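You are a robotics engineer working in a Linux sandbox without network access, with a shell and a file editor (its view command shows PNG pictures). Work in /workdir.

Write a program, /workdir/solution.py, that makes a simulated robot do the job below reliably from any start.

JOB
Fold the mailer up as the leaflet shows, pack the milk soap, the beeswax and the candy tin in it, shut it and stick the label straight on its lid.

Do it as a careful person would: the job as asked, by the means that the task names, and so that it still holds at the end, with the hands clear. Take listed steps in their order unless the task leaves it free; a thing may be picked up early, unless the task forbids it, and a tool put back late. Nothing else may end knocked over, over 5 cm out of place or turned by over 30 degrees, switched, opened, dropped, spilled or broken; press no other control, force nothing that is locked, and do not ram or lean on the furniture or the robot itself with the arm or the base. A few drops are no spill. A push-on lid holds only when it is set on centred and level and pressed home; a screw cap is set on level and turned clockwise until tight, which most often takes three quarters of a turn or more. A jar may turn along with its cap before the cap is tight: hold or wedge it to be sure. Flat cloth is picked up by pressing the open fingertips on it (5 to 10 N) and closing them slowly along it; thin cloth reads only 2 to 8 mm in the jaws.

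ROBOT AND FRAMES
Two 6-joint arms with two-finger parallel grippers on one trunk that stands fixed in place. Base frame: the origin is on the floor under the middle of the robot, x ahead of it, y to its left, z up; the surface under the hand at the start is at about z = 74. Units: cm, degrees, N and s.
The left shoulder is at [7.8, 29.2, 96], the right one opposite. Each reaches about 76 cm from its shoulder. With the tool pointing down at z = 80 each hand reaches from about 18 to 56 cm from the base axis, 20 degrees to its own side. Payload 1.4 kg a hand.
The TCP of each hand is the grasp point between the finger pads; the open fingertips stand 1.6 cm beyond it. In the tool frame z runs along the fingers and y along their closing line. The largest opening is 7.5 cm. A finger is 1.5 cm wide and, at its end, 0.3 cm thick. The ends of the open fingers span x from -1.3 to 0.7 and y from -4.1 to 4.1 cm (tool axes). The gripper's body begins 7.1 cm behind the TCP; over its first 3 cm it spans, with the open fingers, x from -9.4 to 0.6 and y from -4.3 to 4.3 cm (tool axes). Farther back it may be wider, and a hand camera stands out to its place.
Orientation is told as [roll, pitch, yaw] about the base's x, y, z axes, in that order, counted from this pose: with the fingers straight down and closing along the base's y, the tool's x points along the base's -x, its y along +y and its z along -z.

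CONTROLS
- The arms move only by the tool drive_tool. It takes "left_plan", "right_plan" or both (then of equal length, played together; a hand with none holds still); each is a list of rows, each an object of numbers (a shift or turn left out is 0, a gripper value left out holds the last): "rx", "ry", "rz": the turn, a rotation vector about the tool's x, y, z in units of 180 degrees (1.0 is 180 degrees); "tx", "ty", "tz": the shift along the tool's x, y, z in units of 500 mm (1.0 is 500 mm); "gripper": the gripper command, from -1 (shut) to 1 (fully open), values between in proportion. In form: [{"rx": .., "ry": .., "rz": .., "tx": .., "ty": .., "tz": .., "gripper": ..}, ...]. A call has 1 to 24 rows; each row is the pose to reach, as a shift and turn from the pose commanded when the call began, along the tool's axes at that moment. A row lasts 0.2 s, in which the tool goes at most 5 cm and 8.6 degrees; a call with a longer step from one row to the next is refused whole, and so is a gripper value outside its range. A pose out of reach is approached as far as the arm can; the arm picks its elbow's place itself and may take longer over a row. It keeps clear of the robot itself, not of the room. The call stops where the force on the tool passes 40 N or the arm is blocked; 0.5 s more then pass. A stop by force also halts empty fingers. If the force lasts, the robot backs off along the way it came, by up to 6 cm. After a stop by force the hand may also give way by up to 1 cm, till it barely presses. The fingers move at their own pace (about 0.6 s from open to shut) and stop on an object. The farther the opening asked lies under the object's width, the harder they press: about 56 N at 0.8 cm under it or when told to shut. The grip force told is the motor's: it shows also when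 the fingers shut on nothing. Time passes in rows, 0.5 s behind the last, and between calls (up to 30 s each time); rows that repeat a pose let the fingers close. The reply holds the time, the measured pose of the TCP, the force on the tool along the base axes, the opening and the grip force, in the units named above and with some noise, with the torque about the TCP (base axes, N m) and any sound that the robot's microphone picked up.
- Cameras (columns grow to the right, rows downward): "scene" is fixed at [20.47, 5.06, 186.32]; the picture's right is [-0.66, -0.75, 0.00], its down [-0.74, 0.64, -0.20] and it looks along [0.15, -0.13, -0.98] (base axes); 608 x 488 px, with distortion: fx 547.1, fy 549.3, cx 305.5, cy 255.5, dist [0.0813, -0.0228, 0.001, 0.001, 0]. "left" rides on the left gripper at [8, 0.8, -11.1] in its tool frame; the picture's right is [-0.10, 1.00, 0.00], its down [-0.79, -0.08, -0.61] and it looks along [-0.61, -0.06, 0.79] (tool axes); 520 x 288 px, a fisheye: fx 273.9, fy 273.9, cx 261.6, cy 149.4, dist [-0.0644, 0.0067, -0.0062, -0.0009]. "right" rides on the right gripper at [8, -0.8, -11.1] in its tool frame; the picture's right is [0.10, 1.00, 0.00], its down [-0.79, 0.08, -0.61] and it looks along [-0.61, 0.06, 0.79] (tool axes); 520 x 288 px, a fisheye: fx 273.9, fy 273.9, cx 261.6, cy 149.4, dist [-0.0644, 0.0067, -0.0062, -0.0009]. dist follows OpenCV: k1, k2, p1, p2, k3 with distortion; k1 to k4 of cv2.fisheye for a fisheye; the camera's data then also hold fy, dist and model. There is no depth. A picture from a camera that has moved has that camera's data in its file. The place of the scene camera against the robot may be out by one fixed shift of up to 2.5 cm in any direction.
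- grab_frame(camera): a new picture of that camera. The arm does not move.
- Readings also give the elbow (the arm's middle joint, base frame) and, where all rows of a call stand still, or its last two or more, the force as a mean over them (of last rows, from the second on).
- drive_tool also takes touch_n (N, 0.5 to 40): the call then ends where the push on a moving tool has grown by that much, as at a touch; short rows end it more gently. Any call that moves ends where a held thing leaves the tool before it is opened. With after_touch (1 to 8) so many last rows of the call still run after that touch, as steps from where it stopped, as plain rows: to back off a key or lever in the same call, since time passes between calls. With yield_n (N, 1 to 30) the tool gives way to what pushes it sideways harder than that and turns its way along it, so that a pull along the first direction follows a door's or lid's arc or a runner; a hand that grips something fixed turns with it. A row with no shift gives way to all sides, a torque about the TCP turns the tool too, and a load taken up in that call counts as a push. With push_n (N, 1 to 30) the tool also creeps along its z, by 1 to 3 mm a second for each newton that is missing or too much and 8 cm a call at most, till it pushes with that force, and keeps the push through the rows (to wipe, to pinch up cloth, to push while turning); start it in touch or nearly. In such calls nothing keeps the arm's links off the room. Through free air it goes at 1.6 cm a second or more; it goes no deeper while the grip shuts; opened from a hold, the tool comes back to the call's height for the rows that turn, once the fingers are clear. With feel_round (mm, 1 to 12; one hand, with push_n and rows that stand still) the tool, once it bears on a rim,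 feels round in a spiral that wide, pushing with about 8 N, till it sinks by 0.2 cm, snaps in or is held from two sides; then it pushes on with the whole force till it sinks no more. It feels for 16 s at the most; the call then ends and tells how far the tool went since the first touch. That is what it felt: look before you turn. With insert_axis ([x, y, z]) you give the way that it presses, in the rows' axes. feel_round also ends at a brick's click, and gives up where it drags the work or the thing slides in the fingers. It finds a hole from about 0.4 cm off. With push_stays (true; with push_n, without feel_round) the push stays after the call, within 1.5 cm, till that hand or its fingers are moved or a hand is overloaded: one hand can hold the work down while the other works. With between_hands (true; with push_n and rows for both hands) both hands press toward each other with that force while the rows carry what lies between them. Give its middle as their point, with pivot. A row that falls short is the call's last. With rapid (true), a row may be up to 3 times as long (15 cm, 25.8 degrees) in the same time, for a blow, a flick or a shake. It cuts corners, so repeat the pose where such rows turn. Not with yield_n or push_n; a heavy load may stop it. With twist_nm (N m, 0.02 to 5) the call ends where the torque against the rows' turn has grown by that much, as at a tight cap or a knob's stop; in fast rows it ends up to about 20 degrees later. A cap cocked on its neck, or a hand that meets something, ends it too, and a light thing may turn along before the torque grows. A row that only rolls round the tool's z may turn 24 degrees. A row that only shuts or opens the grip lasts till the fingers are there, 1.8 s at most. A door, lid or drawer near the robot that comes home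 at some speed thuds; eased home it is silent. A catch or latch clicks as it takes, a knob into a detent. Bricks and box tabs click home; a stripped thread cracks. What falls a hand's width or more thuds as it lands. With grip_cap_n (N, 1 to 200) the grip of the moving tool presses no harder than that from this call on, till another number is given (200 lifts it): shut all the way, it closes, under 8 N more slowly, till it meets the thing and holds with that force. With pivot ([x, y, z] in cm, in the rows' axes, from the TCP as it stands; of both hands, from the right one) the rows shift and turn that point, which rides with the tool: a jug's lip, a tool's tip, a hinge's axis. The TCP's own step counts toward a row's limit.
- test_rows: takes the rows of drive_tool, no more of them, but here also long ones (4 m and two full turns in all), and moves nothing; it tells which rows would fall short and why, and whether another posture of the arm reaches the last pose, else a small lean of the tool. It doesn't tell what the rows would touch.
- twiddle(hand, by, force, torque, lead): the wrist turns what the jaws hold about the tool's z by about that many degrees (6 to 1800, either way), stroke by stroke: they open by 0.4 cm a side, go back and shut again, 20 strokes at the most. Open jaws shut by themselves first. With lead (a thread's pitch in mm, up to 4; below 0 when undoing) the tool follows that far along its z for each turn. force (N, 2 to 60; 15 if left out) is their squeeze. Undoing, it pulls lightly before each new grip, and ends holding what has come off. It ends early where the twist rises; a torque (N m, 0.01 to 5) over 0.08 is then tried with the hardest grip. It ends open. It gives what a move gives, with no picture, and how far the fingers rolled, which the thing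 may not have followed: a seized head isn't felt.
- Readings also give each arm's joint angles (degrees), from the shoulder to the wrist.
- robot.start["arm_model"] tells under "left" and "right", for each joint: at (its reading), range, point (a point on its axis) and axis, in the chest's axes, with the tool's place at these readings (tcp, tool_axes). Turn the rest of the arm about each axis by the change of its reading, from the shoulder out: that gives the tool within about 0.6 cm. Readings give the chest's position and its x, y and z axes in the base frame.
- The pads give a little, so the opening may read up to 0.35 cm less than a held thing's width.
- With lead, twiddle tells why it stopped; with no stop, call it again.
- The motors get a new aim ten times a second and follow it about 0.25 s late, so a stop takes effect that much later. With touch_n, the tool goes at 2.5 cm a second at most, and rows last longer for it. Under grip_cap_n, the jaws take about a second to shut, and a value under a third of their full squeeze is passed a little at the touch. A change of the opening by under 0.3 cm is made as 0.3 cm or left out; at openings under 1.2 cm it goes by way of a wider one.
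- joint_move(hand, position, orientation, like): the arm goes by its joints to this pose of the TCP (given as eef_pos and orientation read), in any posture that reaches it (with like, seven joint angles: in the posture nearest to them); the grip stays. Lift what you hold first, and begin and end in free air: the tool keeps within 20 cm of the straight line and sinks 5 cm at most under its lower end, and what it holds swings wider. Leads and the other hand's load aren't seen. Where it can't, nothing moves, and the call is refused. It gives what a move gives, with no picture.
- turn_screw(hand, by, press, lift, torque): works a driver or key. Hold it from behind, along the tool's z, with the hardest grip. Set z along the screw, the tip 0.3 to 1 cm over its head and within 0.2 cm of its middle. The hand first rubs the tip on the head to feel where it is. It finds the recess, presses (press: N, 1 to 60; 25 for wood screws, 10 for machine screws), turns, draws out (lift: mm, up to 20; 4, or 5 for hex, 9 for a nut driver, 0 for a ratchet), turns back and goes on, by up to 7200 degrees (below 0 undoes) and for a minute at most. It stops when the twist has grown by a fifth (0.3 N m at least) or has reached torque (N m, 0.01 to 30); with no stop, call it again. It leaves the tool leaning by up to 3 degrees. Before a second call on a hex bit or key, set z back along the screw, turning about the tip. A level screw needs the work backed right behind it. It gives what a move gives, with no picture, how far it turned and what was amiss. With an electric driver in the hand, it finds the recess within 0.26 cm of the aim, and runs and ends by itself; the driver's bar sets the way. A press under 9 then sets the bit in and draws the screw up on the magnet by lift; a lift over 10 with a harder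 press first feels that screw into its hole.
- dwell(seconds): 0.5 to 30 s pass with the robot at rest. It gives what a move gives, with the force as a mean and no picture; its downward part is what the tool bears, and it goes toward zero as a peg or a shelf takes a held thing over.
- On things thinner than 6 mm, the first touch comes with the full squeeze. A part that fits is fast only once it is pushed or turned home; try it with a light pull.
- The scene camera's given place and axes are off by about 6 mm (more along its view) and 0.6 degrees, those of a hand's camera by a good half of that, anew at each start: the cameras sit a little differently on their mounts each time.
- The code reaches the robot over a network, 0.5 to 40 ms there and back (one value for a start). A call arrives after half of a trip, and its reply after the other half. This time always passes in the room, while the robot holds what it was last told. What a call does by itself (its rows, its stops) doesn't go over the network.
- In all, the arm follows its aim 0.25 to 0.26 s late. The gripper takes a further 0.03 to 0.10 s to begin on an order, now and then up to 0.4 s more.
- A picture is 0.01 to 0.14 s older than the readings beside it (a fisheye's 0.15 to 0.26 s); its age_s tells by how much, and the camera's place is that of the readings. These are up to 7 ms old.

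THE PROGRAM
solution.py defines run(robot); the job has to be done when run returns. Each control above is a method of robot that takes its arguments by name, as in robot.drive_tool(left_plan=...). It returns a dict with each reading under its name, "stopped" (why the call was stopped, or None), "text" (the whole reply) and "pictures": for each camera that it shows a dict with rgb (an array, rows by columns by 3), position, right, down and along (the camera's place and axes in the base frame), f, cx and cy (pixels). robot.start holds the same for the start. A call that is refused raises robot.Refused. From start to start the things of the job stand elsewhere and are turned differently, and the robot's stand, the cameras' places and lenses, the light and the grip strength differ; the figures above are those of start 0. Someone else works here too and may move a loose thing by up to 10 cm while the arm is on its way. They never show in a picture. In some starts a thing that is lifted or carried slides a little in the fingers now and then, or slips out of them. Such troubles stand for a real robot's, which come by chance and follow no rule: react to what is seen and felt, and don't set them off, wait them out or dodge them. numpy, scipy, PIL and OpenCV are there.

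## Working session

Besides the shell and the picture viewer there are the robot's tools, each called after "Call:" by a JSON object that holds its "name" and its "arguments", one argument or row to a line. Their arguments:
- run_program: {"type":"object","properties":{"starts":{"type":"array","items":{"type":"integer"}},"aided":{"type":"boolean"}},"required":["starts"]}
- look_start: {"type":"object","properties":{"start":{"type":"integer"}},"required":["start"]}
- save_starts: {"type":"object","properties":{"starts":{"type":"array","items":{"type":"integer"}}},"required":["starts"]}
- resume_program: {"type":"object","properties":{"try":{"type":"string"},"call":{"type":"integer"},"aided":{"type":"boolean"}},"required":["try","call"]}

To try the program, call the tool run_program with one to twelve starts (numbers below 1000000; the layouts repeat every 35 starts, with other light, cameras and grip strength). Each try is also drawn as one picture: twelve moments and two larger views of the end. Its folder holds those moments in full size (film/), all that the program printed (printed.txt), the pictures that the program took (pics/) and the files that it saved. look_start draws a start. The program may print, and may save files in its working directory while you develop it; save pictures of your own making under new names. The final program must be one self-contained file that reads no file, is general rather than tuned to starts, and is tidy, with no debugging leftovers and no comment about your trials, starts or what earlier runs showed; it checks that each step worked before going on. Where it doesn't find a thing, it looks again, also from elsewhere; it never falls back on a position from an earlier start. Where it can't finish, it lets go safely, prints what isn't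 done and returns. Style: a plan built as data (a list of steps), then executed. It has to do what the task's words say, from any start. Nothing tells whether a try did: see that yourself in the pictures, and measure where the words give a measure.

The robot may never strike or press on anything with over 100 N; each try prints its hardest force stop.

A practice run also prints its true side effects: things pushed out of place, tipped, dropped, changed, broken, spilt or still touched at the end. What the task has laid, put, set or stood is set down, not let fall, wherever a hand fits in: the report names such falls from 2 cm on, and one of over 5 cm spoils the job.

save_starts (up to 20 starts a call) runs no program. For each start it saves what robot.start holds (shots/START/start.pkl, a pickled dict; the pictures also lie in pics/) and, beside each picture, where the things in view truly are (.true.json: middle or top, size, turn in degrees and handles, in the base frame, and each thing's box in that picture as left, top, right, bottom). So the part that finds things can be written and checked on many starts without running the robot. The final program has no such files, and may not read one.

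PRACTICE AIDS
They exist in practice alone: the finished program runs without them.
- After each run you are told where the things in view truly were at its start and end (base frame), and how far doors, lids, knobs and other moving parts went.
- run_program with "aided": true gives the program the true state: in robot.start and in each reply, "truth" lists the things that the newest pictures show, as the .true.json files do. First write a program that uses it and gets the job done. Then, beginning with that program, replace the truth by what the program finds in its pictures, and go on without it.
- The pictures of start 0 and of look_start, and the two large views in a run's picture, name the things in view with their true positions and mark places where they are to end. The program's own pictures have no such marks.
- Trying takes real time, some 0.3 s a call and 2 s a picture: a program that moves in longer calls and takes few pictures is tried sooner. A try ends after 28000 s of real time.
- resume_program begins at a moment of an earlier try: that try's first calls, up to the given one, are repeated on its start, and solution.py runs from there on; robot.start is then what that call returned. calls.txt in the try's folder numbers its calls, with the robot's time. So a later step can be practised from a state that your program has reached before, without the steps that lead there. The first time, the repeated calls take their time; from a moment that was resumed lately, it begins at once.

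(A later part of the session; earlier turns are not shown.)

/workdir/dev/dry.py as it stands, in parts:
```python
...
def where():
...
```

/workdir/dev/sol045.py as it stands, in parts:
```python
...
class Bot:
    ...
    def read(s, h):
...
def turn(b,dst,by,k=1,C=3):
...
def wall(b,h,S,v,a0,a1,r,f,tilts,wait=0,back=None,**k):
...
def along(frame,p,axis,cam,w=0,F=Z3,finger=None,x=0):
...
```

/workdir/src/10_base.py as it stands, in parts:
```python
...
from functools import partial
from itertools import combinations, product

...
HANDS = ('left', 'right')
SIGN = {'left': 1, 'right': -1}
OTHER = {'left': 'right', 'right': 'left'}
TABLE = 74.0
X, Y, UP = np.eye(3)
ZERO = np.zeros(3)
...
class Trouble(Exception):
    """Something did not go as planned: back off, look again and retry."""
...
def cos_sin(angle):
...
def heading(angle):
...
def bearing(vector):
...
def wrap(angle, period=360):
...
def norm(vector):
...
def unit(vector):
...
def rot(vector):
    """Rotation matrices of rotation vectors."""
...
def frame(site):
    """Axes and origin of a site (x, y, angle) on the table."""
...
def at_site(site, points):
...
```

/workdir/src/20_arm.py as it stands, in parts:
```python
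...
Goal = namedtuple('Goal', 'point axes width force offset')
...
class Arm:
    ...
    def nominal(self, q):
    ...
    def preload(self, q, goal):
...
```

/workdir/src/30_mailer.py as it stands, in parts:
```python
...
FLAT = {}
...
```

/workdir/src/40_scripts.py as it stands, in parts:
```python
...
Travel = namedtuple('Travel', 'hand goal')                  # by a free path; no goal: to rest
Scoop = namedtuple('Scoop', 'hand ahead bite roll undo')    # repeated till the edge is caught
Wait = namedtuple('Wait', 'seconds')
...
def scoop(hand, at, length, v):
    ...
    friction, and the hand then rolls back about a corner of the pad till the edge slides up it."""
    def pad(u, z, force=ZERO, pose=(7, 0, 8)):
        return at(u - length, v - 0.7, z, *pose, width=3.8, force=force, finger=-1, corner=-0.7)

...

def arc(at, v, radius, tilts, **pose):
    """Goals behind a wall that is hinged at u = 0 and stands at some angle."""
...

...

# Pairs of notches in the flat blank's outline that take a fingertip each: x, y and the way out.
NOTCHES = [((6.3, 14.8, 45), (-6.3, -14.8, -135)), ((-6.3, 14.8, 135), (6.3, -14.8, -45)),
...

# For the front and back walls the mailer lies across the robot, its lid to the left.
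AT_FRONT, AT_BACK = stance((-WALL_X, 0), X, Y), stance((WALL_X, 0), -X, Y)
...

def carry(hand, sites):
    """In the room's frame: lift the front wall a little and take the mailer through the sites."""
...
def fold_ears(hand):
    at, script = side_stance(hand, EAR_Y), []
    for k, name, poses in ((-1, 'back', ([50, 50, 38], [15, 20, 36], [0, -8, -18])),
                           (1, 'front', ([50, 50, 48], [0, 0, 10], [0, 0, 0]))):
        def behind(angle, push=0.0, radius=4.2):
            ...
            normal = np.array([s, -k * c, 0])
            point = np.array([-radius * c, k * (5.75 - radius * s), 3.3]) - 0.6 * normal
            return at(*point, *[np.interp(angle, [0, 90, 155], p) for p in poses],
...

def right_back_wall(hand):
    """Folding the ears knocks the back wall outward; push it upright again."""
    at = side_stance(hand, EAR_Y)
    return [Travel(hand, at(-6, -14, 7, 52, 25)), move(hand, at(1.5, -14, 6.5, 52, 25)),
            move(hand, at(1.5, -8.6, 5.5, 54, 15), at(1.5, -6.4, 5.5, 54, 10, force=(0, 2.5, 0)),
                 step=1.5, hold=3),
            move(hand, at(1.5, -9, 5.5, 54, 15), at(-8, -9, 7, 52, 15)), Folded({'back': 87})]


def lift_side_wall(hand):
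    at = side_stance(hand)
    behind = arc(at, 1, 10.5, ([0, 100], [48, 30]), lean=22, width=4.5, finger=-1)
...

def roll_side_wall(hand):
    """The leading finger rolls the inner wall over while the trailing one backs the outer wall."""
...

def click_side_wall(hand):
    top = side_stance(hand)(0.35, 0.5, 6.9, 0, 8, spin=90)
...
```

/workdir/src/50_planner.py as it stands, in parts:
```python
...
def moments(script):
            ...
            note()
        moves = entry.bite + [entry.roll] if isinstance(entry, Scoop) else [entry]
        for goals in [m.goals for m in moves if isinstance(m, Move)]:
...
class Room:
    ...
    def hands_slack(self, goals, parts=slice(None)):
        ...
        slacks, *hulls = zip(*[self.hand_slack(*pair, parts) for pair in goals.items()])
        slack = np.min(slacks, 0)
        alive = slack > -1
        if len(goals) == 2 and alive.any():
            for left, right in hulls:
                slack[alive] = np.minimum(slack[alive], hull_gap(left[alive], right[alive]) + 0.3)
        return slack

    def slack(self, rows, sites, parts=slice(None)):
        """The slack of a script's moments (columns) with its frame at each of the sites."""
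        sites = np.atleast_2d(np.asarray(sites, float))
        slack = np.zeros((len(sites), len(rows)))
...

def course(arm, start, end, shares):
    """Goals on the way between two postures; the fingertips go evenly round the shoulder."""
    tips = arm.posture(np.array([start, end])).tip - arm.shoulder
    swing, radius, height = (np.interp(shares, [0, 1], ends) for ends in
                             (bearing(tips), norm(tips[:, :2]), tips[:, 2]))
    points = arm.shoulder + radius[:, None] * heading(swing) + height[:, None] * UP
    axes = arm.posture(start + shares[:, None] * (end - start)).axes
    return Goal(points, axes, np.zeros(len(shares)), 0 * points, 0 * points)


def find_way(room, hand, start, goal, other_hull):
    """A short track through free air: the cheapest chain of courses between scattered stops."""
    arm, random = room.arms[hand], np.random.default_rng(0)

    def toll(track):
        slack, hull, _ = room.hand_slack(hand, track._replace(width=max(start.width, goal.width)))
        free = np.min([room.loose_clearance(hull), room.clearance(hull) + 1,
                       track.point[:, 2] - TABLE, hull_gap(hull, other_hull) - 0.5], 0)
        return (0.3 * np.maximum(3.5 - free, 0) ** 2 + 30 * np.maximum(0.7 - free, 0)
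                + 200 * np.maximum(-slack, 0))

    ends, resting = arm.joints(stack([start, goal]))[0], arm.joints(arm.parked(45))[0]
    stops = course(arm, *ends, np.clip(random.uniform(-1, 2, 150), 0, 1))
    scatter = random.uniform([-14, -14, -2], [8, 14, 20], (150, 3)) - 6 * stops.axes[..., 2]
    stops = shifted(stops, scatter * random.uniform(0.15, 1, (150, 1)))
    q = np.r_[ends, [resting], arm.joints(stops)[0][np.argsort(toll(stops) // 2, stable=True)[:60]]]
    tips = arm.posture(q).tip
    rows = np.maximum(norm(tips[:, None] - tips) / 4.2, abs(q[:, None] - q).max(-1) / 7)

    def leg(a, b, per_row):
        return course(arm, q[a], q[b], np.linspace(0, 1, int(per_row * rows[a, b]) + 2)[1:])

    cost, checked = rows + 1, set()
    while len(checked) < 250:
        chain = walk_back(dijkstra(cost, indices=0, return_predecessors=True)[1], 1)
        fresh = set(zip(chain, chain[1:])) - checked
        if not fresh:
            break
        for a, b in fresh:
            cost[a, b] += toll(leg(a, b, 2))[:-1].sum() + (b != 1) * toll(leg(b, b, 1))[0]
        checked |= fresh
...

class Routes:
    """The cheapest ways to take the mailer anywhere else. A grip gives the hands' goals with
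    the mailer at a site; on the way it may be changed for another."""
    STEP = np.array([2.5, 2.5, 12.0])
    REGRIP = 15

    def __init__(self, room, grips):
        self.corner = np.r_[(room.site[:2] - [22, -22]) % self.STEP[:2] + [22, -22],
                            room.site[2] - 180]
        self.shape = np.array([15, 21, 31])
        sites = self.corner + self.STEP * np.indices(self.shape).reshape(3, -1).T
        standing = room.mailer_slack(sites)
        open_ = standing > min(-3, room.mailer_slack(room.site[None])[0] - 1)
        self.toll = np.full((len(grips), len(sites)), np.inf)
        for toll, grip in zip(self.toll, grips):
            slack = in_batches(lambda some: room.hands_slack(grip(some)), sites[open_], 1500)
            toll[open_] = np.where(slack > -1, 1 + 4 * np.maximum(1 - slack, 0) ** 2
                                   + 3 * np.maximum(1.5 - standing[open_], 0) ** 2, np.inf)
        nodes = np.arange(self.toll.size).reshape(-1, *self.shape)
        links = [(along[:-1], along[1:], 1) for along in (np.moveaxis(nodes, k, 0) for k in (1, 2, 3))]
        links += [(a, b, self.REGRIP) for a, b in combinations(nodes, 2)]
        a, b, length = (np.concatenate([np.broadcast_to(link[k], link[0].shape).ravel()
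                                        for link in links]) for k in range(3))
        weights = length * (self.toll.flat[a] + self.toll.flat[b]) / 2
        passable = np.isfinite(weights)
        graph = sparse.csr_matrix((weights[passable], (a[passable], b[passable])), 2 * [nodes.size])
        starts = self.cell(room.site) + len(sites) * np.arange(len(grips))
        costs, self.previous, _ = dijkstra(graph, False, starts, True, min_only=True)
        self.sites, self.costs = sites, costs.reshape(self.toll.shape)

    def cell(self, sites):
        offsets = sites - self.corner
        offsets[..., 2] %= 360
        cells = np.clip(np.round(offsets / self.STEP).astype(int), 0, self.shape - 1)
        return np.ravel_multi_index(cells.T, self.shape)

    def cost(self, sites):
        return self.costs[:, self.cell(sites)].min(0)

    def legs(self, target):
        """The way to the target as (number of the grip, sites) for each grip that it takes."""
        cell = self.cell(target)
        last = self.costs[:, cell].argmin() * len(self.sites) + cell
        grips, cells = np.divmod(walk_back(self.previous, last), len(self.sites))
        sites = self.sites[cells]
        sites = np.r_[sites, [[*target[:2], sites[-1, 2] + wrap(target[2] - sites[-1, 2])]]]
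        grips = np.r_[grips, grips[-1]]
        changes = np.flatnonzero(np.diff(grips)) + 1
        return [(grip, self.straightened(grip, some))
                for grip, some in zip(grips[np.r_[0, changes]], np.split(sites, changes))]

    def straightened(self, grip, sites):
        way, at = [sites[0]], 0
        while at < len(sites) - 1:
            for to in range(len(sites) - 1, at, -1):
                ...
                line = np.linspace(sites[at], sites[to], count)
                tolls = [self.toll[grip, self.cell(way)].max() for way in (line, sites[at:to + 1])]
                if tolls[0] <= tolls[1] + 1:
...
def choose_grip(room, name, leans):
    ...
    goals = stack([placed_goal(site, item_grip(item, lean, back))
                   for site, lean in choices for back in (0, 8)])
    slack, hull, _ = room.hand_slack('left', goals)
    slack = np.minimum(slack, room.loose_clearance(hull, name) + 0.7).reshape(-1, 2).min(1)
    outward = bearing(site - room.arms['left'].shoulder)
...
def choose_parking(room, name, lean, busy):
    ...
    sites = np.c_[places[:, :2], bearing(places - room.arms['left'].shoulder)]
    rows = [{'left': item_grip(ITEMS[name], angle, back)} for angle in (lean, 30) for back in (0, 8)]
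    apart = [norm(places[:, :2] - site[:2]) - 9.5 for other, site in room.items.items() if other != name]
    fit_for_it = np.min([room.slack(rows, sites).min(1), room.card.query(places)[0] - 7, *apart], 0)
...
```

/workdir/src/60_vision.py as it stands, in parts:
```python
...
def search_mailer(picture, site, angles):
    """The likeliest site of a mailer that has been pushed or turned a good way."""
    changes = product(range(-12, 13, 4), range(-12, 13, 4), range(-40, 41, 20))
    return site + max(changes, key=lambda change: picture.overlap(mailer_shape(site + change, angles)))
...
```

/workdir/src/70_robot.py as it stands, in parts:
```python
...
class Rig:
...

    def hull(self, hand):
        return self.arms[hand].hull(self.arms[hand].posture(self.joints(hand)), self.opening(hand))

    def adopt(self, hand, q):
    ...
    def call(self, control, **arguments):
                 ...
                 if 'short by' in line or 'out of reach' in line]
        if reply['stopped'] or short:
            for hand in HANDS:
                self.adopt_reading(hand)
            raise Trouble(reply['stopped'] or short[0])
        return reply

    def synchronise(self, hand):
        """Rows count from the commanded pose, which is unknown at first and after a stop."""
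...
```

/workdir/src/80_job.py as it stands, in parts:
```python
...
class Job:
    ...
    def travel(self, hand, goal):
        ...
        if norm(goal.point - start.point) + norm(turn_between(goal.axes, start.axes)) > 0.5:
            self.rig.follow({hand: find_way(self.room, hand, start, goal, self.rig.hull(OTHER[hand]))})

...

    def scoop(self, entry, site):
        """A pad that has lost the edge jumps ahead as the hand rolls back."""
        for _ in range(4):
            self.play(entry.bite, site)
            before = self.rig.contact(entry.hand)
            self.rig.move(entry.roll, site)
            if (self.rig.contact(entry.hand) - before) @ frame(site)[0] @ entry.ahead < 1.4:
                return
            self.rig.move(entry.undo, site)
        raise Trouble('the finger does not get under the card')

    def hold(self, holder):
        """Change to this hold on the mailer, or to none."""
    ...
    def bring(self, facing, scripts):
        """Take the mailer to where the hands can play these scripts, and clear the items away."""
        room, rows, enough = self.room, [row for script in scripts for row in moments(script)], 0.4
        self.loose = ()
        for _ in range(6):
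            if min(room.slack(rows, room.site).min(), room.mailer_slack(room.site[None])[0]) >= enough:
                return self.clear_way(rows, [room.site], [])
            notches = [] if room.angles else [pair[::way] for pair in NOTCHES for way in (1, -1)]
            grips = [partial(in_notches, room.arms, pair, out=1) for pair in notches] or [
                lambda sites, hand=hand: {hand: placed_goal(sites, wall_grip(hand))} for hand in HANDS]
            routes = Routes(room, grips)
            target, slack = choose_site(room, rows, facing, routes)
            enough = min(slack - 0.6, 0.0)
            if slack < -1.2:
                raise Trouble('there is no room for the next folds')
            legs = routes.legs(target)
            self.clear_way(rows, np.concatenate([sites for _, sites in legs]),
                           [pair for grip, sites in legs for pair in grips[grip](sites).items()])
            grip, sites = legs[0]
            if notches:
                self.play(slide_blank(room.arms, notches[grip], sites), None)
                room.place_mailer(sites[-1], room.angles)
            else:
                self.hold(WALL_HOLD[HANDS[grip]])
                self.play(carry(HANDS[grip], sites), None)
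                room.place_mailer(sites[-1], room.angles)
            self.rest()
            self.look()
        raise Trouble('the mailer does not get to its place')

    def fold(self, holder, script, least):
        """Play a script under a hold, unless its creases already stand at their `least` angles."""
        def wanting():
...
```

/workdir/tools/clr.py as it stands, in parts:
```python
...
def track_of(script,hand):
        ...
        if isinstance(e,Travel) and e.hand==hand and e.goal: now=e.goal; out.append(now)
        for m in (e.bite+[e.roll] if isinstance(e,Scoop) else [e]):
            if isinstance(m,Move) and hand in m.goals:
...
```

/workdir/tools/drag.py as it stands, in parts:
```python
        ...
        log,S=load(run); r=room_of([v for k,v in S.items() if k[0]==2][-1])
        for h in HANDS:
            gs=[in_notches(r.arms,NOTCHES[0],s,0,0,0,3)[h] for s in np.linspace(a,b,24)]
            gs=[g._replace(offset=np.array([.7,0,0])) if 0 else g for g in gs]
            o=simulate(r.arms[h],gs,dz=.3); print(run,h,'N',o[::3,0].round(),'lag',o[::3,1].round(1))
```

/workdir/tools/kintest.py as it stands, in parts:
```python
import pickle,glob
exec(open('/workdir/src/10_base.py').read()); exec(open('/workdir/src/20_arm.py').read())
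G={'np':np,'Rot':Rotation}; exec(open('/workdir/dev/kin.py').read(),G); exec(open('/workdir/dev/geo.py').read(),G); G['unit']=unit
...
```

```bash
cd /workdir; cp -r src /tmp/src046; python3 - <<'E'
import re
def sub(f,a,b,n=1):
    s=open('src/'+f).read(); assert s.count(a)>=1,(f,a[:60]); open('src/'+f,'w').write(s.replace(a,b) if n==0 else s.replace(a,b,n))
def between(f,a,b,new):
    s=open('src/'+f).read(); i=s.index(a); j=s.index(b,i); open('src/'+f,'w').write(s[:i]+new+s[j:])
open('tools/ed.py','w').write('''def sub(f,a,b,n=1):
    s=open('/workdir/src/'+f).read(); assert s.count(a)>=1,(f,a[:60]); open('/workdir/src/'+f,'w').write(s.replace(a,b) if n==0 else s.replace(a,b,n))
def between(f,a,b,new):
    s=open('/workdir/src/'+f).read(); i=s.index(a); j=s.index(b,i) if b else len(s); open('/workdir/src/'+f,'w').write(s[:i]+new+s[j:])
S,P,V,R,J,M='40_scripts.py','50_planner.py','60_vision.py','70_robot.py','80_job.py','30_mailer.py'
''')
exec(open('tools/ed.py').read())
sub(S,"Scoop = namedtuple('Scoop', 'hand ahead bite roll undo')    #","Scoop = namedtuple('Scoop', 'hand ahead moves undo')        #")
between(S,"    def pad(u, z, force=ZERO","def arc(",'''    def pad(u, z, force=ZERO, pose=(7, 0, 10)):
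        return at(u - length, v - 0.7, z, *pose, width=3.8, force=force, finger=-1, corner=-0.7)

    down, push = (0, 0, -4), (5, 0, 0.3)
    moves = [move(hand, pad(-1.2, 3), pad(-1.2, 1.2)),
             move(hand, pad(-1.2, 0), pad(-1.2, 0, down), pad(0.1, 0, down), pad(0.1, 0, (5, 0, -4)),
                  pad(0.1, 0, push), pad(0.2, 1.3, push), step=0.4),
             move(hand, pad(0.2, 1.3, push, (15, 20, 10)), pad(0.2, 1.3, push, (38, 23, -2)), turn=5),
             move(hand, at(1.5 - length, v, 1.2, 48, 10, width=3.8, finger=-1), step=0.6)]
    undo = move(hand, pad(-1.5, 1.5, pose=(40, 10, 0)), pad(-2, 3))
    return [Travel(hand, pad(-1.2, 4)), Scoop(hand, pad(1, 0).point - pad(0, 0).point, moves, undo)]


''')
between(S,"# Pairs of notches","# For the front and back walls",'''# Notches in the left half of the flat blank's outline that take a fingertip: x, y and the way out.
FRONT_NOTCH, BACK_NOTCH = (-6.3, 14.8, 135), (6.3, 14.8, 45)
WING_NOTCH, TUCK_NOTCH = (12.5, 10.8, 75), (23.4, 8.3, 50)
NOTCH_PAIRS = [(np.multiply(a, [1, side, side]), np.multiply(b, [1, -side, -side]))
               for a, b in ((BACK_NOTCH, FRONT_NOTCH), (WING_NOTCH, FRONT_NOTCH),
                            (TUCK_NOTCH, FRONT_NOTCH), (FRONT_NOTCH, BACK_NOTCH),
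                            (FRONT_NOTCH, WING_NOTCH), (FRONT_NOTCH, TUCK_NOTCH),
                            (WING_NOTCH, WING_NOTCH)) for side in (1, -1)]


def in_notches(arms, notches, spin, site, out=0.0, z=0.0, squeeze=0.0, down=0.0):
    """In the room's frame: the left and the right fingertip in two notches of the blank. The
    fingers tilt no more than the reach demands, lest they dig in when they push outward."""
    points = at_site(site, np.array([(x, y, z) + out * heading(way) for x, y, way in notches]))
    points, goals = np.moveaxis(points, -2, 0), {}
    for hand, point, opposite in zip(HANDS, points, points[::-1]):
        away = point - arms[hand].shoulder
        tilt = np.clip(2.3 * (norm(away[..., :2]) - 44), 4, 36)
        goal = leaning(point + 0.011 * tilt[..., None] * UP, bearing(away), tilt, 0.0,
                       squeeze * unit(opposite - point) - down * UP)
        goals[hand] = goal._replace(axes=goal.axes @ rot(SIGN[hand] * spin * UP))
    return goals


def slide_blank(grip, sites):
    """Take the flat blank through the sites between two fingertips that slide on the table."""
    def through(*poses, **how):
        goals = [grip(*pose) for pose in poses]
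        return both({hand: [goal[hand] for goal in goals] for hand in HANDS}, **how)

    first, last = sites[0], sites[-1]
    sliding = through(*[(site, 0, 0, 2.5, 3) for site in sites[1:]], step=1.5, hold=1)
    for hand, goals in sliding.goals.items():
        ways = unit(np.diff([goal.point for goal in [grip(first)[hand], *goals]], axis=0))
        goals[:] = [pushing(goal, goal.force + 1.8 * way) for goal, way in zip(goals, ways)]
    return [*[Travel(*pair) for pair in grip(first, 2, 5).items()], Glance(),
            through((first, 2, 1.2)),
            through((first, 2, 0), (first, 2, 0, 0, 3), (first, 0, 0, 4, 3), step=0.5), sliding,
            through((last, 0, 0, 0, 3), (last, 0.6), (last, 1.1, 2), step=1),
            through((last, 1.1, 6))]


''')
sub(S,"([50, 50, 38], [15, 20, 36], [0, -8, -18])","([56, 55, 45], [12, 30, 40], [0, -15, -22])")
sub(S,"k * (5.75 - radius * s), 3.3])","k * (5.75 - radius * s), 3.1])")
between(S,"def right_back_wall","def lift_side_wall",'''def right_back_wall(hand):
    """Folding the ears knocks the back wall outward; push it upright again by the lid's wing."""
    def behind(x, lean, u=-2.2, push=0.0):
        return side_stance(hand, EAR_Y)(u, -x, 11.5, 56, lean, force=(0, push, 0))

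    return [Travel(hand, behind(14, 25, -7.5)), move(hand, behind(14, 25)),
            move(hand, behind(9, 10), behind(4.6, -2, push=2.4), step=1.5, hold=4),
            move(hand, behind(9, 10), behind(9, 10, -8)), Folded({'back': 87})]


''')
between(S,"def roll_side_wall","def click_side_wall",'''def astride(hand, z, width=0.0, push=0.0, v=1.0):
    return side_stance(hand)(0.35, v, z, 0, 26, width=width, force=-push * UP)


def seat_tabs(hand):
    """Squeeze the doubled wall, then stroke down it lightly, so that its tabs enter their slots."""
    return [move(hand, astride(hand, 2.4), step=1.2, hold=4, grip_cap_n=45),
            move(hand, astride(hand, 2.2), astride(hand, 0.8, push=14), step=0.4, hold=3,
                 grip_cap_n=12),
            move(hand, astride(hand, 0.8), astride(hand, 0.8, 3), hold=2),
            move(hand, astride(hand, 10, 3, v=4), grip_cap_n=200)]


def roll_side_wall(hand):
    """The leading finger rolls the inner wall over while the trailing one backs the outer wall."""
    at = side_stance(hand)
    behind = arc(at, 1, 10.5, ([0, 100], [58, 58]), lean=22, width=3, finger=1)
    script = [Travel(hand, at(-15, 1, 7, 58, 22, width=3)),
              move(hand, at(-12, 1, 5, 58, 22, width=3, finger=1)),
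              swing(hand, behind, 32, 90, 1.8)]
    for angle, tilt, width in ((25, 58, 7.4), (45, 54, 7.4), (70, 46, 7.4), (90, 38, 7.4),
                               (115, 28, 6.2), (135, 18, 4.8), (155, 8, 3.2)):
        c, s = cos_sin(angle)
        push = 3 * min(1, (180 - angle) / 60)
        goal = at(0.3 + 4.6 * s - 0.2 * c, 1, 6.6 + 4.6 * c, tilt, 26, width=width, finger=1,
                  force=(push * c, 0, -push * s))
        script.append(move(hand, goal, step=1.2, hold=2))
    return script + seat_tabs(hand) + [Folded(side_folded(hand))]


def reseat_tabs(hand):
    return [Travel(hand, astride(hand, 10, 4, v=4)), move(hand, astride(hand, 2.4, 4), step=1.5),
            *seat_tabs(hand)]


''')
# planner
sub(P,"moves = entry.bite + [entry.roll] if isinstance(entry, Scoop) else [entry]","moves = entry.moves if isinstance(entry, Scoop) else [entry]")
between(P,"        slack = np.min(slacks, 0)\n","    def slack(",'''        slack = np.min(slacks, 0)
        if len(goals) == 2:
            uncrossed = goals['left'].point[..., 1] - goals['right'].point[..., 1] + 8
            slack = np.minimum(slack, uncrossed / 4)
            alive = slack > -1
            for left, right in hulls * alive.any().item():
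                slack[alive] = np.minimum(slack[alive], hull_gap(left[alive], right[alive]) + 0.3)
        return slack

''')
between(P,"def course(","class Routes",'''def course(arm, start, end, shares):
    """Goals on the way between postures; the fingertips go evenly round the shoulder."""
    def polar(q):
        tip = arm.posture(q).tip - arm.shoulder
        return np.stack([bearing(tip), norm(tip[..., :2]), tip[..., 2]], -1)

    shares = shares[:, None]
    swing, radius, height = ((1 - shares) * polar(start) + shares * polar(end)).T
    points = arm.shoulder + radius[:, None] * heading(swing) + height[:, None] * UP
    axes = arm.posture(start + shares * (end - start)).axes
    return Goal(points, axes, np.zeros(len(shares)), 0 * points, 0 * points)


def find_way(room, hand, start, goal, other_hulls, seed):
    """A short track through free air: the cheapest chain of courses between scattered stops.
    The courses from a stop are examined only once that stop lies on the best chain so far."""
    arm, random = room.arms[hand], np.random.default_rng(seed)

    def toll(track):
        slack, *hulls = room.hand_slack(hand, track._replace(width=max(start.width, goal.width)))
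        free = np.min([room.loose_clearance(hulls[0]), room.clearance(hulls[0]) + 1,
                       track.point[:, 2] - TABLE,
                       *[hull_gap(*pair) - 0.5 for pair in zip(hulls, other_hulls)]], 0)
        return (0.3 * np.maximum(3.5 - free, 0) ** 2 + 30 * np.maximum(0.7 - free, 0)
                + 200 * np.maximum(0.2 - slack, 0))

    ends, resting = arm.joints(stack([start, goal]))[0], arm.joints(arm.parked(45))[0]
    stops = course(arm, *ends, np.clip(random.uniform(-1, 2, 150), 0, 1))
    scatter = random.uniform([-16, -16, -2], [8, 16, 26], (150, 3)) - 6 * stops.axes[..., 2]
    stops = shifted(stops, scatter * random.uniform(0.15, 1, (150, 1)))
    q = np.r_[ends, [resting], arm.joints(stops)[0][np.argsort(toll(stops) // 2, stable=True)[:45]]]
    tips = arm.posture(q).tip
    rows = np.maximum(norm(tips[:, None] - tips) / 4.2, abs(q[:, None] - q).max(-1) / 7)
    cost, unseen, chain = rows + 1, set(range(len(q))), [0, 1]
    while unseen & set(chain):
        stop = min(unseen & set(chain))
        unseen.remove(stop)
        if unseen:
            counts = (2 * rows[stop, list(unseen)]).astype(int) + 1
            others = np.repeat(list(unseen), counts)
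            shares = np.concatenate([(np.arange(count) + 0.5) / count for count in counts])
            cost[stop] += np.bincount(others, toll(course(arm, q[stop], q[others], shares)), len(q))
            cost[:, stop] = cost[stop]
        chain = walk_back(dijkstra(cost, indices=0, return_predecessors=True)[1], 1)
    legs = [course(arm, q[a], q[b], np.linspace(0, 1, int(rows[a, b]) + 2)[1:])
            for a, b in zip(chain, chain[1:])]
    track = Goal(*map(np.concatenate, zip(*legs)))
    widths = np.linspace(start.width, goal.width, len(track.point) + 1)[1:]
    return [*map(Goal._make, zip(*track._replace(width=widths)))][:-1] + [goal]


''')
between(P,"        self.toll = np.full((len(grips)","    def cell(",'''        self.toll = np.full((len(grips) + 1, len(sites)), np.inf)   # the last row: let go
        self.toll[-1] = 1
        for toll, grip in zip(self.toll, grips):
            slack = in_batches(lambda some: room.hands_slack(grip(some)), sites[open_], 1500)
            toll[open_] = np.where(slack > -1, 1 + 2 * np.maximum(1.5 - slack, 0) ** 2
                                   + 200 * np.maximum(0.2 - slack, 0)
                                   + 3 * np.maximum(1.5 - standing[open_], 0) ** 2, np.inf)
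        *held, free = np.arange(self.toll.size).reshape(-1, *self.shape)
        links = [(along[:-1], along[1:], 1) for along in (np.moveaxis(held, k, 0) for k in (1, 2, 3))]
        links += [(nodes, free, self.REGRIP / 2) for nodes in held]
        a, b, length = (np.concatenate([np.broadcast_to(link[k], link[0].shape).ravel()
                                        for link in links]) for k in range(3))
        weights = length * (self.toll.flat[a] + self.toll.flat[b]) / 2
        passable = np.isfinite(weights)
        graph = sparse.csr_matrix((weights[passable], (a[passable], b[passable])),
                                  2 * [self.toll.size])
        costs, self.previous = dijkstra(graph, False, free.flat[self.cell(room.site)], True)
        self.sites, self.costs = sites, costs[free.ravel()]

''')
between(P,"    def cost(self, sites):","    def straightened",'''    def cost(self, sites):
        return self.costs[self.cell(sites)]

    def legs(self, target):
        """The way to the target as (number of the grip, sites) for each grip that it takes."""
        free = len(self.toll) - 1
        chain = walk_back(self.previous, free * len(self.sites) + self.cell(target))
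        if len(chain) == 1:
            chain = [self.toll[:-1, self.cell(target)].argmin() * len(self.sites) + self.cell(target)]
        grips, cells = np.divmod(chain, len(self.sites))
        changes = np.flatnonzero(np.diff(grips)) + 1
        legs = [(grip, self.sites[some]) for grip, some
                in zip(grips[np.r_[0, changes]], np.split(cells, changes)) if grip != free]
        grip, sites = legs.pop()
        legs.append((grip, np.r_[sites, [[*target[:2], sites[-1, 2] + wrap(target[2] - sites[-1, 2])]]]))
        return [(grip, self.straightened(grip, sites)) for grip, sites in legs]

''')
sub(P,"for site, lean in choices for back in (0, 8)])","for site, lean in choices for back in (0, 3, 5.5, 8)])")
sub(P,"+ 0.7).reshape(-1, 2).min(1)","+ 0.7).reshape(-1, 4).min(1)")
sub(P,"for angle in (lean, 30) for back in (0, 8)]","for angle in (lean, 30)\n            for back in (0, 3, 5.5, 8)]")
sub('10_base.py',"from itertools import combinations, product","from itertools import product")
# rig
sub(R,'''    def hull(self, hand):
        return self.arms[hand].hull(self.arms[hand].posture(self.joints(hand)), self.opening(hand))
''','''    def hulls(self, hand):
        """The arm's true hull, and the one by which the robot keeps the other arm off it."""
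        arm = self.arms[hand]
        return [arm.hull(posture, self.opening(hand))
                for posture in (arm.posture(self.joints(hand)), arm.nominal(self.sent[hand]))]
''')
between(R,"        if reply['stopped'] or short:","        return reply",'''        if reply['stopped'] or short:
            reason = reply['stopped'] or short[0]
            for hand in HANDS:
                if hand + '_plan' in arguments or 'out of reach' not in reason:
                    self.adopt_reading(hand)
            raise Trouble(reason)
''')
sub(J,"            self.rig.follow({hand: find_way(self.room, hand, start, goal, self.rig.hull(OTHER[hand]))})","            others = self.rig.hulls(OTHER[hand])\n            self.rig.follow({hand: find_way(self.room, hand, start, goal, others, self.tries)})")
between(J,"    def scoop(self","    def hold(self",'''    def scoop(self, entry, site):
        """A finger that has lost the edge is held back by it instead of sliding underneath."""
        for _ in range(5):
            self.play(entry.moves, site)
            lag = self.rig.aimed[entry.hand].point - self.rig.contact(entry.hand)
            if lag @ frame(site)[0] @ entry.ahead < 1.1:
                return
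            self.rig.move(entry.undo, site)
        raise Trouble('the finger does not get under the card')

''')
between(J,"        room, rows, enough = self.room, [row for","    def fold(self",'''        room, rows, enough = self.room, [row for script in scripts for row in moments(script)], 0.4
        self.loose = ()
        for attempt in range(7):
            if min(room.slack(rows, room.site).min(), room.mailer_slack(room.site[None])[0]) >= enough:
                return self.clear_way(rows, [room.site], [])
            if room.angles:
                grips = [partial(by_front_wall, hand) for hand in HANDS]
            else:
                grips = [partial(in_notches, room.arms, *way) for way in product(NOTCH_PAIRS, (0, -60))]
            routes = Routes(room, grips)
            target, slack = choose_site(room, rows, facing, routes)
            enough = min(slack - 0.5, 0.2 - 0.1 * attempt)
            if slack < -1.2:
                raise Trouble('there is no room for the next folds')
            legs = routes.legs(target)
            self.clear_way(rows, np.concatenate([sites for _, sites in legs]),
                           [pair for grip, sites in legs for pair in grips[grip](sites).items()])
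            grip, sites = legs[0]
            if room.angles:
                self.hold(WALL_HOLD[HANDS[grip]])
                self.play(carry(HANDS[grip], sites), None)
            else:
                self.rest()
                self.play(slide_blank(grips[grip], sites), None)
            room.place_mailer(sites[-1], room.angles)
            self.rest()
            self.look()
        raise Trouble('the mailer does not get to its place')

''')
sub(S,"def carry(hand, sites):",'''def by_front_wall(hand, sites):
    return {hand: placed_goal(sites, wall_grip(hand))}


def carry(hand, sites):''')
sub(S,"def in_notches(arms, notches, spin, site, out=0.0,","def in_notches(arms, notches, spin, site, out=1.0,")
sub(S,"[grip(first)[hand], *goals]","[grip(first, 0)[hand], *goals]")
sub(V,'''    changes = product(range(-12, 13, 4)''','''    if not angles:
        return find_blank(picture)[0]
    changes = product(range(-12, 13, 4)''')
E
sed -i 's/(e.bite+\[e.roll\] if/(e.moves if/' tools/clr.py
cat > tools/turn.py <<'E'
exec(open('/workdir/tools/drag.py').read().split("if __name__")[0])
spins=eval(sys.argv[2]); rows=[row for s in END_WALLS for row in moments(s)]
for s in eval(sys.argv[1]):
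    r=randerr(troom(s),s); r.place_mailer(tsite(truth(s)['mailer']),FLAT); t=time.time()
    ways=list(product(range(len(NOTCH_PAIRS)),spins)); grips=[partial(in_notches,r.arms,NOTCH_PAIRS[k],sp) for k,sp in ways]
    routes=Routes(r,grips); target,sl=choose_site(r,rows,90,routes); t=time.time()-t; o=''
    for g,sites in routes.legs(target):
        sc=slide_blank(grips[g],sites); m=moments(sc)
        ms=min(r.hands_slack({h:stack([row[h]]) for h in row})[0] for row in m)
        sim=[simulate(r.arms[h],interpolate({h:sc[4].goals[h][-1]},{h:sc[5].goals[h]},1.5,6)[h],dz=.011*0+.2) for h in HANDS]
        o+=' | %s→%s sl%.1f N%s lag%s'%(ways[g],sites[-1].round().astype(int),ms,[(int(x[:,0].min()),int(x[:,0].max())) for x in sim],[float(x[:,1].max().round(1)) for x in sim])
    print(s,r.site.round().astype(int),'%.0fs c%.0f s%.1f'%(t,routes.cost(target),sl),o,flush=True)
E
export OMP_NUM_THREADS=1; (python3 tools/turn.py "range(0,12,2)" "(0,-60,60)" > /tmp/a.txt 2>&1 &  python3 tools/turn.py "range(1,12,2)" "(0,-60,60)" > /tmp/b.txt 2>&1; wait); cat /tmp/a.txt /tmp/b.txt
```

```text
0 [33  0 13] 15s c28 s1.0  | (4, 60)→[40 10 90] sl6.1 N[(3, 3), (0, 2)] lag[2.1, 3.6]
2 [38  9  0] 11s c23 s1.0  | (4, 60)→[40 10 90] sl3.5 N[(3, 3), (0, 2)] lag[2.1, 3.0]
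4 [ 39 -11 122] 12s c35 s1.0  | (2, 0)→[38 12 90] sl-0.2 N[(1, 3), (3, 4)] lag[2.4, 1.7]
6 [ 36  12 -13] 12s c26 s1.0  | (4, 60)→[42 12 90] sl1.0 N[(3, 4), (0, 2)] lag[2.0, 2.8]
8 [ 43   5 -11] 12s c24 s1.0  | (2, 60)→[42  6 90] sl4.6 N[(1, 3), (0, 4)] lag[2.2, 2.9]
10 [39  4 25] 11s c105 s0.9  | (4, 60)→[38 14 90] sl2.7 N[(3, 3), (0, 2)] lag[2.2, 3.0]
1 [25 -2 14] 15s c50 s1.0  | (12, -60)→[35 15 38] sl2.6 N[(1, 4), (1, 2)] lag[1.4, 2.2] | (4, -60)→[40 16 96] sl2.2 N[(0, 4), (0, 2)] lag[2.3, 2.4]
3 [ 45   5 -27] 10s c31 s1.0  | (2, 60)→[44  6 90] sl-0.2 N[(1, 3), (0, 4)] lag[2.2, 2.5]
5 [ 32   1 -18] 10s c114 s0.4  | (12, 60)→[35 11 66] sl-1.1 N[(1, 3), (1, 3)] lag[2.0, 2.4] | (4, -60)→[36 10 90] sl3.7 N[(2, 3), (0, 2)] lag[1.0, 1.8]
7 [ 33 -16  16] 11s c32 s1.0  | (4, 60)→[40  2 90] sl1.6 N[(2, 3), (3, 4)] lag[2.1, 1.5]
9 [ 40  -9 142] 12s c47 s1.0  | (3, 0)→[ 40  14 106] sl1.9 N[(3, 4), (1, 4)] lag[2.9, 3.0] | (2, 60)→[38 14 90] sl1.3 N[(2, 7), (3, 3)] lag[1.9, 1.7]
11 [38  0 65] 12s c20 s1.0  | (4, 60)→[38  6 90] sl5.6 N[(2, 4), (3, 3)] lag[2.2, 1.7]
```

```bash
cd /workdir; python3 - <<'E'
exec(open('tools/ed.py').read())
between(P,"            slack = in_batches(lambda some: room.hands_slack(grip(some))","        *held, free",'''            slack = in_batches(lambda some: room.hands_slack(grip(some)), sites[open_], 1500)
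            tilt = sum(1 + goal.axes[:, 2, 2] for goal in grip(sites[open_]).values())
            toll[open_] = np.where(slack > -1, 1 + 8 * tilt + 2 * np.maximum(2 - slack, 0) ** 2
                                   + 100 * np.maximum(0.6 - slack, 0)
                                   + 3 * np.maximum(1.5 - standing[open_], 0) ** 2, np.inf)
''')
s=open('tools/turn.py').read()
s=s.replace("        sim=[simulate(r.arms[h],interpolate({h:sc[4].goals[h][-1]},{h:sc[5].goals[h]},1.5,6)[h],dz=.011*0+.2) for h in HANDS]\n",
"""        sim=[]
        for h in HANDS:
            gs=[g0._replace(force=g0.force-grips[g](st,0,0,2.5,0)[h].force) for g0,st in zip(sc[5].goals[h],sites[1:])]
            tr=interpolate({h:grips[g](sites[0],0,0,0,3)[h]},{h:gs},1.5,6)[h]; tr=[x._replace(point=x.point*[1,1,0]+74*UP) for x in tr]
            sim.append(np.concatenate([simulate(r.arms[h],tr,dz=d) for d in (-.2,.2)]))
        k=np.argmin([r.hands_slack({h:stack([row[h]]) for h in row})[0] for row in m]); o+=' @%d/%d'%(k,len(m))*int(ms<.3)
""")
open('tools/turn.py','w').write(s)
E
export OMP_NUM_THREADS=1; (python3 tools/turn.py "range(0,12,2)" "(0,-60,60)" > /tmp/a.txt 2>&1 &  python3 tools/turn.py "range(1,12,2)" "(0,-60,60)" > /tmp/b.txt 2>&1; wait); cat /tmp/a.txt /tmp/b.txt
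```

```text
0 [33  0 13] 15s c33 s1.0  | (0, 60)→[40  8 90] sl1.1 N[(0, 4), (0, 7)] lag[0.8, 2.0]
2 [38  9  0] 11s c30 s1.0  | (2, 60)→[40  8 90] sl1.6 N[(1, 4), (1, 4)] lag[0.6, 0.6]
4 [ 39 -11 122] 12s c31 s1.0  | (3, 60)→[40 14 96] sl0.4 N[(2, 3), (1, 5)] lag[0.4, 0.9]
6 [ 36  12 -13] 13s c33 s1.0  | (0, 60)→[40  6 84] sl1.0 N[(0, 4), (1, 4)] lag[0.7, 0.6]
8 [ 43   5 -11] 12s c31 s1.0  | (0, 60)→[42  6 90] sl0.8 N[(1, 4), (1, 4)] lag[0.6, 0.7]
10 [39  4 25] 11s c113 s0.9  | (2, 60)→[38 14 90] sl3.3 N[(1, 4), (1, 4)] lag[1.0, 0.9]
1 [25 -2 14] 13s c63 s1.0  | (12, -60)→[30  0 14] sl7.1 N[(1, 4), (1, 4)] lag[0.6, 0.9] | (2, 60)→[40 16 96] sl2.0 N[(0, 11), (0, 5)] lag[2.1, 1.6]
3 [ 45   5 -27] 9s c57 s1.0  | (6, 60)→[45  5  9] sl5.0 N[(2, 3), (1, 4)] lag[0.5, 0.6] | (2, 60)→[44  6 90] sl1.6 N[(2, 3), (1, 4)] lag[0.5, 0.6]
5 [ 32   1 -18] 9s c121 s0.4  @9/20 | (12, 60)→[30  3 30] sl-1.3 N[(2, 3), (1, 4)] lag[0.7, 0.8] | (4, -60)→[36 10 90] sl2.5 N[(1, 4), (0, 5)] lag[1.0, 1.7]
7 [ 33 -16  16] 10s c37 s1.0  | (2, 60)→[40  2 90] sl1.6 N[(1, 3), (0, 5)] lag[0.8, 1.4]
9 [ 40  -9 142] 12s c63 s1.0  | (3, 0)→[ 40  14 106] sl1.9 N[(1, 4), (1, 4)] lag[1.0, 0.6] | (2, 60)→[38 14 90] sl1.3 N[(0, 10), (2, 3)] lag[1.6, 0.2]
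11 [38  0 65] 12s c25 s1.0  | (4, 60)→[38  6 90] sl5.6 N[(1, 4), (2, 3)] lag[1.1, 0.4]
```

```bash
cd /workdir; python3 - <<'E'
exec(open('tools/ed.py').read())
sub(S,"site, out=1.0, z=0.0, squeeze=0.0, down=0.0):","site, out=0.0, z=0.0, squeeze=2.5, down=3.0):")
sub(S,"point + 0.011 * tilt[..., None] * UP","point + 0.011 * (tilt[..., None] - 12) * UP")
between(S,"    sliding = through(*[(site, 0, 0, 2.5, 3)","# For the front and back",'''    sliding = through(*[(site,) for site in sites[1:]], step=1.5, hold=1)
    for hand, goals in sliding.goals.items():
        ways = unit(np.diff([goal.point for goal in [grip(first)[hand], *goals]], axis=0))
        goals[:] = [pushing(goal, goal.force + 1.8 * way) for goal, way in zip(goals, ways)]
    return [*[Travel(*pair) for pair in grip(first, 2, 5, 0, 0).items()], Glance(),
            through((first, 2, 1.2, 0, 0)),
            through((first, 2, 0, 0, 0), (first, 2, 0, 0, 3), (first, 0, 0, 4, 3), step=0.5), sliding,
            through((last, 0, 0, 0, 3), (last, 0.6, 0, 0, 0), (last, 1.1, 2, 0, 0), step=1),
            through((last, 1.1, 6, 0, 0))]


''')
sub(J,"product(NOTCH_PAIRS, (0, -60))","product(NOTCH_PAIRS, (60, -30))")
E
export OMP_NUM_THREADS=1; (python3 tools/turn.py "range(0,35,2)" "(60,-30)" > /tmp/a.txt 2>&1 &  python3 tools/turn.py "range(1,35,2)" "(60,-30)" > /tmp/b.txt 2>&1; wait); cat /tmp/a.txt /tmp/b.txt | sed 's/ lag\[[^]]*\]//g; s/, /,/g; s/  */ /g'
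```

```text
0 [33 0 13] 10s c33 s1.0 @20/24 | (2,-30)→[40 8 90] sl0.0 N[(1,4),(0,5)]
2 [38 9 0] 8s c30 s1.0 @21/25 | (2,-30)→[40 8 90] sl-0.5 N[(0,4),(1,4)]
4 [ 39 -11 122] 8s c33 s1.0 @27/30 | (3,60)→[40 14 90] sl-0.5 N[(1,3),(1,5)]
6 [ 36 12 -13] 8s c33 s1.0 | (0,60)→[40 6 84] sl1.0 N[(1,4),(1,4)]
8 [ 43 5 -11] 8s c31 s1.0 | (0,60)→[42 4 90] sl0.8 N[(1,4),(1,4)]
10 [39 4 25] 7s c114 s0.9 | (2,60)→[38 14 90] sl3.1 N[(1,4),(1,4)]
12 [ 44 7 -35] 7s c49 s1.0 | (6,-30)→[41 2 13] sl1.8 N[(1,4),(2,4)] | (2,-30)→[42 2 90] sl1.1 N[(1,4),(1,4)]
14 [39 -8 58] 8s c35 s1.0 | (2,60)→[40 12 90] sl4.4 N[(0,4),(2,3)]
16 [ 46 21 -17] 6s c71 s1.0 @0/29 | (4,60)→[46 8 90] sl-2.1 N[(2,3),(2,3)]
18 [ 42 0 122] 9s c38 s0.9 @3/19 | (13,60)→[38 10 90] sl-1.7 N[(1,4),(1,4)]
20 [ 40 5 -10] 8s c37 s1.0 | (2,-30)→[40 14 90] sl0.8 N[(0,4),(1,4)]
22 [ 53 2 -170] 9s c38 s1.0 | (5,60)→[ 42 10 -270] sl0.4 N[(0,6),(2,3)]
24 [ 42 -6 -30] 8s c43 s1.0 | (6,-30)→[42 -6 18] sl2.1 N[(1,4),(1,4)] | (2,-30)→[42 -6 84] sl3.0 N[(1,4),(1,4)]
26 [ 45 2 -10] 6s c59 s1.0 | (6,-30)→[45 5 2] sl1.5 N[(2,4),(1,4)] | (2,-30)→[48 6 90] sl0.6 N[(1,3),(1,4)]
28 [39 -1 -9] 11s c104 s1.0 | (2,60)→[38 6 90] sl3.9 N[(1,4),(0,6)]
30 [ 47 -13 32] 8s c31 s1.0 | (2,-30)→[44 -2 84] sl3.5 N[(2,3),(2,3)]
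32 [ 44 5 -22] 7s c38 s1.0 @3/29 | (0,-30)→[46 4 90] sl0.2 N[(1,4),(1,4)]
34 [37 10 -3] 9s c33 s1.0 @3/25 | (2,-30)→[40 10 90] sl0.2 N[(0,4),(1,4)]
1 [25 -2 14] 9s c63 s1.0 | (12,-30)→[28 -2 14] sl6.5 N[(1,4),(1,4)] | (2,60)→[40 16 96] sl0.7 N[(0,5),(0,8)]
3 [ 45 5 -27] 7s c45 s1.0 @3/30 | (2,-30)→[44 6 90] sl-0.2 N[(1,4),(1,4)]
5 [ 32 1 -18] 6s c120 s0.4 | (12,-30)→[30 3 18] sl1.2 N[(2,3),(1,4)] | (4,60)→[36 10 90] sl1.9 N[(0,4),(0,7)]
7 [ 33 -16 16] 7s c36 s1.0 @22/25 | (0,60)→[40 2 90] sl0.2 N[(2,3),(0,5)]
9 [ 40 -9 142] 8s c59 s1.0 | (3,60)→[ 40 14 106] sl1.5 N[(1,5),(1,4)] | (2,60)→[38 14 90] sl1.3 N[(0,10),(2,3)]
11 [38 0 65] 8s c25 s1.0 | (2,60)→[38 6 90] sl4.5 N[(1,4),(2,3)]
13 [38 10 -6] 8s c49 s-0.1 | (0,60)→[ 42 14 102] sl1.6 N[(0,4),(0,5)]
15 [ 27 -1 -13] 8s c59 s1.0 | (12,-30)→[27 2 23] sl5.6 N[(2,3),(1,4)] | (4,60)→[38 14 90] sl2.9 N[(1,4),(0,8)]
17 [30 7 4] 8s c29 s1.0 @3/25 | (2,60)→[38 4 90] sl-0.2 N[(1,4),(0,6)]
19 [ 50 -1 -127] 7s c68 s0.9 | (13,-30)→[ 50 4 -223] sl1.3 N[(1,4),(1,4)] | (13,60)→[ 44 10 -270] sl1.1 N[(1,4),(2,3)]
21 [47 -4 7] 7s c54 s1.0 | (2,-30)→[44 8 90] sl2.1 N[(1,4),(1,4)]
23 [ 35 4 -19] 7s c49 s1.0 | (6,60)→[35 4 17] sl0.4 N[(1,5),(0,5)] | (2,60)→[40 8 90] sl5.0 N[(1,4),(0,5)]
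25 [ 28 2 -14] 8s c62 s1.0 | (12,-30)→[31 2 10] sl6.1 N[(2,3),(1,4)] | (2,60)→[38 14 90] sl1.3 N[(0,10),(0,7)]
27 [36 7 28] 8s c51 s1.0 | (2,60)→[38 8 90] sl4.6 N[(1,4),(1,4)]
29 [ 41 -16 -12] 8s c67 s0.7 | (6,-30)→[44 -1 12] sl2.5 N[(2,3),(1,4)] | (4,-30)→[44 2 96] sl1.3 N[(1,4),(1,4)]
31 [44 -6 18] 9s c36 s1.0 | (2,-30)→[44 4 90] sl2.6 N[(1,3),(1,4)]
33 [27 7 4] 8s c46 s1.0 | (12,-30)→[27 7 16] sl5.0 N[(2,4),(1,4)] | (4,60)→[38 8 90] sl0.8 N[(1,3),(0,6)]
```

```bash
cd /workdir; cat > /tmp/e2.py <<'E'
exec(open('/workdir/tools/lib.py').read())
def why(r,goals):
    o={}; H=[]
    for h,g in goals.items():
        a=r.arms[h]; q,reach=a.joints(g); sent=q+a.preload(q,g); s,t,told=r.hand_slack(h,g); H.append((t,told))
        o.update({h[0]+'reach':reach+.5,h[0]+'bent':(min(q[2],sent[2])-FOREARM_KINK-12)/6,h[0]+'joint':min(joint_slack(q),joint_slack(sent))/3,h[0]+'room':r.clearance(t),h[0]+'trunk':r.trunk_clearance(told),h[0]+'edge':g.point[0]-r.near-.5})
    if len(H)==2: o['gap']=min(hull_gap(H[0][k],H[1][k]) for k in (0,1))+.3
    return [(k,round(float(v),1)) for k,v in sorted(o.items(),key=lambda kv:kv[1])[:2]]
for s,k,sp,site in ((16,4,60,None),(18,13,60,None),(2,2,-30,(40,8,90)),(4,3,60,(40,14,90)),(17,2,60,None),(3,2,-30,None)):
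    r=randerr(troom(s),s); r.place_mailer(tsite(truth(s)['mailer']),FLAT); site=r.site if site is None else np.array(site,float)
    print(s,[why(r,in_notches(r.arms,NOTCH_PAIRS[k],sp,site,*p)) for p in ((),(2,5,0,0),(2,0,0,0))])
E
OMP_NUM_THREADS=1 python3 /tmp/e2.py
```

```text
16 [[('redge', 0.9), ('lreach', 1.9)], [('lbent', -2.1), ('redge', -0.8)], [('lbent', -2.1), ('redge', -0.8)]]
18 [[('rtrunk', 1.3), ('redge', 5.9)], [('rtrunk', 0.6), ('redge', 4.0)], [('rtrunk', -1.5), ('redge', 4.0)]]
2 [[('ltrunk', 1.1), ('ledge', 2.2)], [('ledge', 0.3), ('ltrunk', 4.5)], [('ltrunk', -0.4), ('ledge', 0.3)]]
4 [[('rtrunk', 0.9), ('redge', 6.7)], [('rtrunk', 0.8), ('redge', 5.3)], [('rtrunk', -1.3), ('redge', 5.3)]]
17 [[('rtrunk', 1.9), ('redge', 7.7)], [('rtrunk', 2.3), ('redge', 6.4)], [('rtrunk', 0.0), ('redge', 6.4)]]
3 [[('redge', 1.7), ('lroom', 5.4)], [('redge', -0.2), ('rtrunk', 3.8)], [('redge', -0.2), ('rtrunk', 3.5)]]
```

```bash
cd /workdir; python3 - <<'E'
exec(open('tools/ed.py').read())
between(P,"class Routes:","    def cell(",'''class Routes:
    """The cheapest ways to take the mailer anywhere else. A grip gives the hands' goals with
    the mailer at a site, or drawn `out` from there; on the way it may be changed for another."""
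    STEP, SHAPE = np.array([2.5, 2.5, 12.0]), np.array([15, 21, 31])
    REGRIP = 5

    def __init__(self, room, grips):
        self.corner = np.r_[(room.site[:2] - [22, -22]) % self.STEP[:2] + [22, -22],
                            room.site[2] - 180]
        self.sites = self.corner + self.STEP * np.indices(self.SHAPE).reshape(3, -1).T
        standing = room.mailer_slack(self.sites)
        crowding = np.where(standing > min(-3, room.mailer_slack(room.site[None])[0] - 1),
                            3 * np.maximum(1.5 - standing, 0) ** 2, np.inf)
        self.tolls = np.array([self.toll(room, grip, 0, crowding) for grip in grips])
        *held, free = np.arange((len(grips) + 1) * len(self.sites)).reshape(-1, *self.SHAPE)
        links = []
        for grip, nodes, toll in zip(grips, held, self.tolls):
            links.append((nodes, free, self.REGRIP + self.toll(room, grip, 2.6, toll)))
            for axis in range(3):
                a, cost = (np.moveaxis(v, axis, 0) for v in (nodes, toll.reshape(self.SHAPE)))
                links.append((a[:-1], a[1:], (cost[:-1] + cost[1:]) / 2))
        a, b, cost = (np.concatenate([part.ravel() for part in parts]) for parts in zip(*links))
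        a, b, cost = (part[np.isfinite(cost)] for part in (a, b, cost))
        graph = sparse.csr_matrix((cost, (a, b)), 2 * [free.max() + 1])
        costs, self.previous = dijkstra(graph, False, free.flat[self.cell(room.site)], True)
        self.costs = costs[free.ravel()]

    def toll(self, room, grip, out, base):
        """What it costs at each site, beyond a base cost, to have the hands in this grip."""
        def cost(sites):
            goals = grip(sites, out)
            slack, tilt = room.hands_slack(goals), sum(1 + g.axes[:, 2, 2] for g in goals.values())
            return np.where(slack > -1, 1 + 8 * tilt + 2 * np.maximum(2 - slack, 0) ** 2
                            + 100 * np.maximum(0.4 - slack, 0), np.inf)

        toll, passable = base.copy(), np.isfinite(base)
        if passable.any():
            toll[passable] += in_batches(cost, self.sites[passable], 1500)
        return toll

''')
s=open('src/'+P).read().replace('self.shape','self.SHAPE').replace("free = len(self.toll) - 1","free = len(self.tolls)").replace("self.toll[:-1, self.cell","self.tolls[:, self.cell").replace("[self.toll[grip, self.cell(way)]","[self.tolls[grip, self.cell(way)]"); open('src/'+P,'w').write(s)
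sub(S,'''def by_front_wall(hand, sites):
    return {hand: placed_goal(sites, wall_grip(hand))}''','''def by_front_wall(hand, sites, out=0.0):
    return {hand: placed_goal(sites, wall_grip(hand, 3.8 + 2 * out, out))}''')
E
export OMP_NUM_THREADS=1; (python3 tools/turn.py "range(0,35,2)" "(60,-30)" > /tmp/a.txt 2>&1 &  python3 tools/turn.py "range(1,35,2)" "(60,-30)" > /tmp/b.txt 2>&1; wait); cat /tmp/a.txt /tmp/b.txt | sed 's/ lag\[[^]]*\]//g; s/ N\[[^]]*\]//g; s/, /,/g; s/  */ /g' | awk '/@|Err|line/ || gsub(/\|/,"|")>2'; cat /tmp/a.txt /tmp/b.txt | grep -c '|.*|'
```

```text
19 [ 50 -1 -127] 10s c81 s0.9 | (9,-30)→[ 48 -1 -175] sl4.6 | (3,-30)→[ 48 -1 -259] sl2.7 | (4,60)→[ 44 10 -270] sl2.2
17
```

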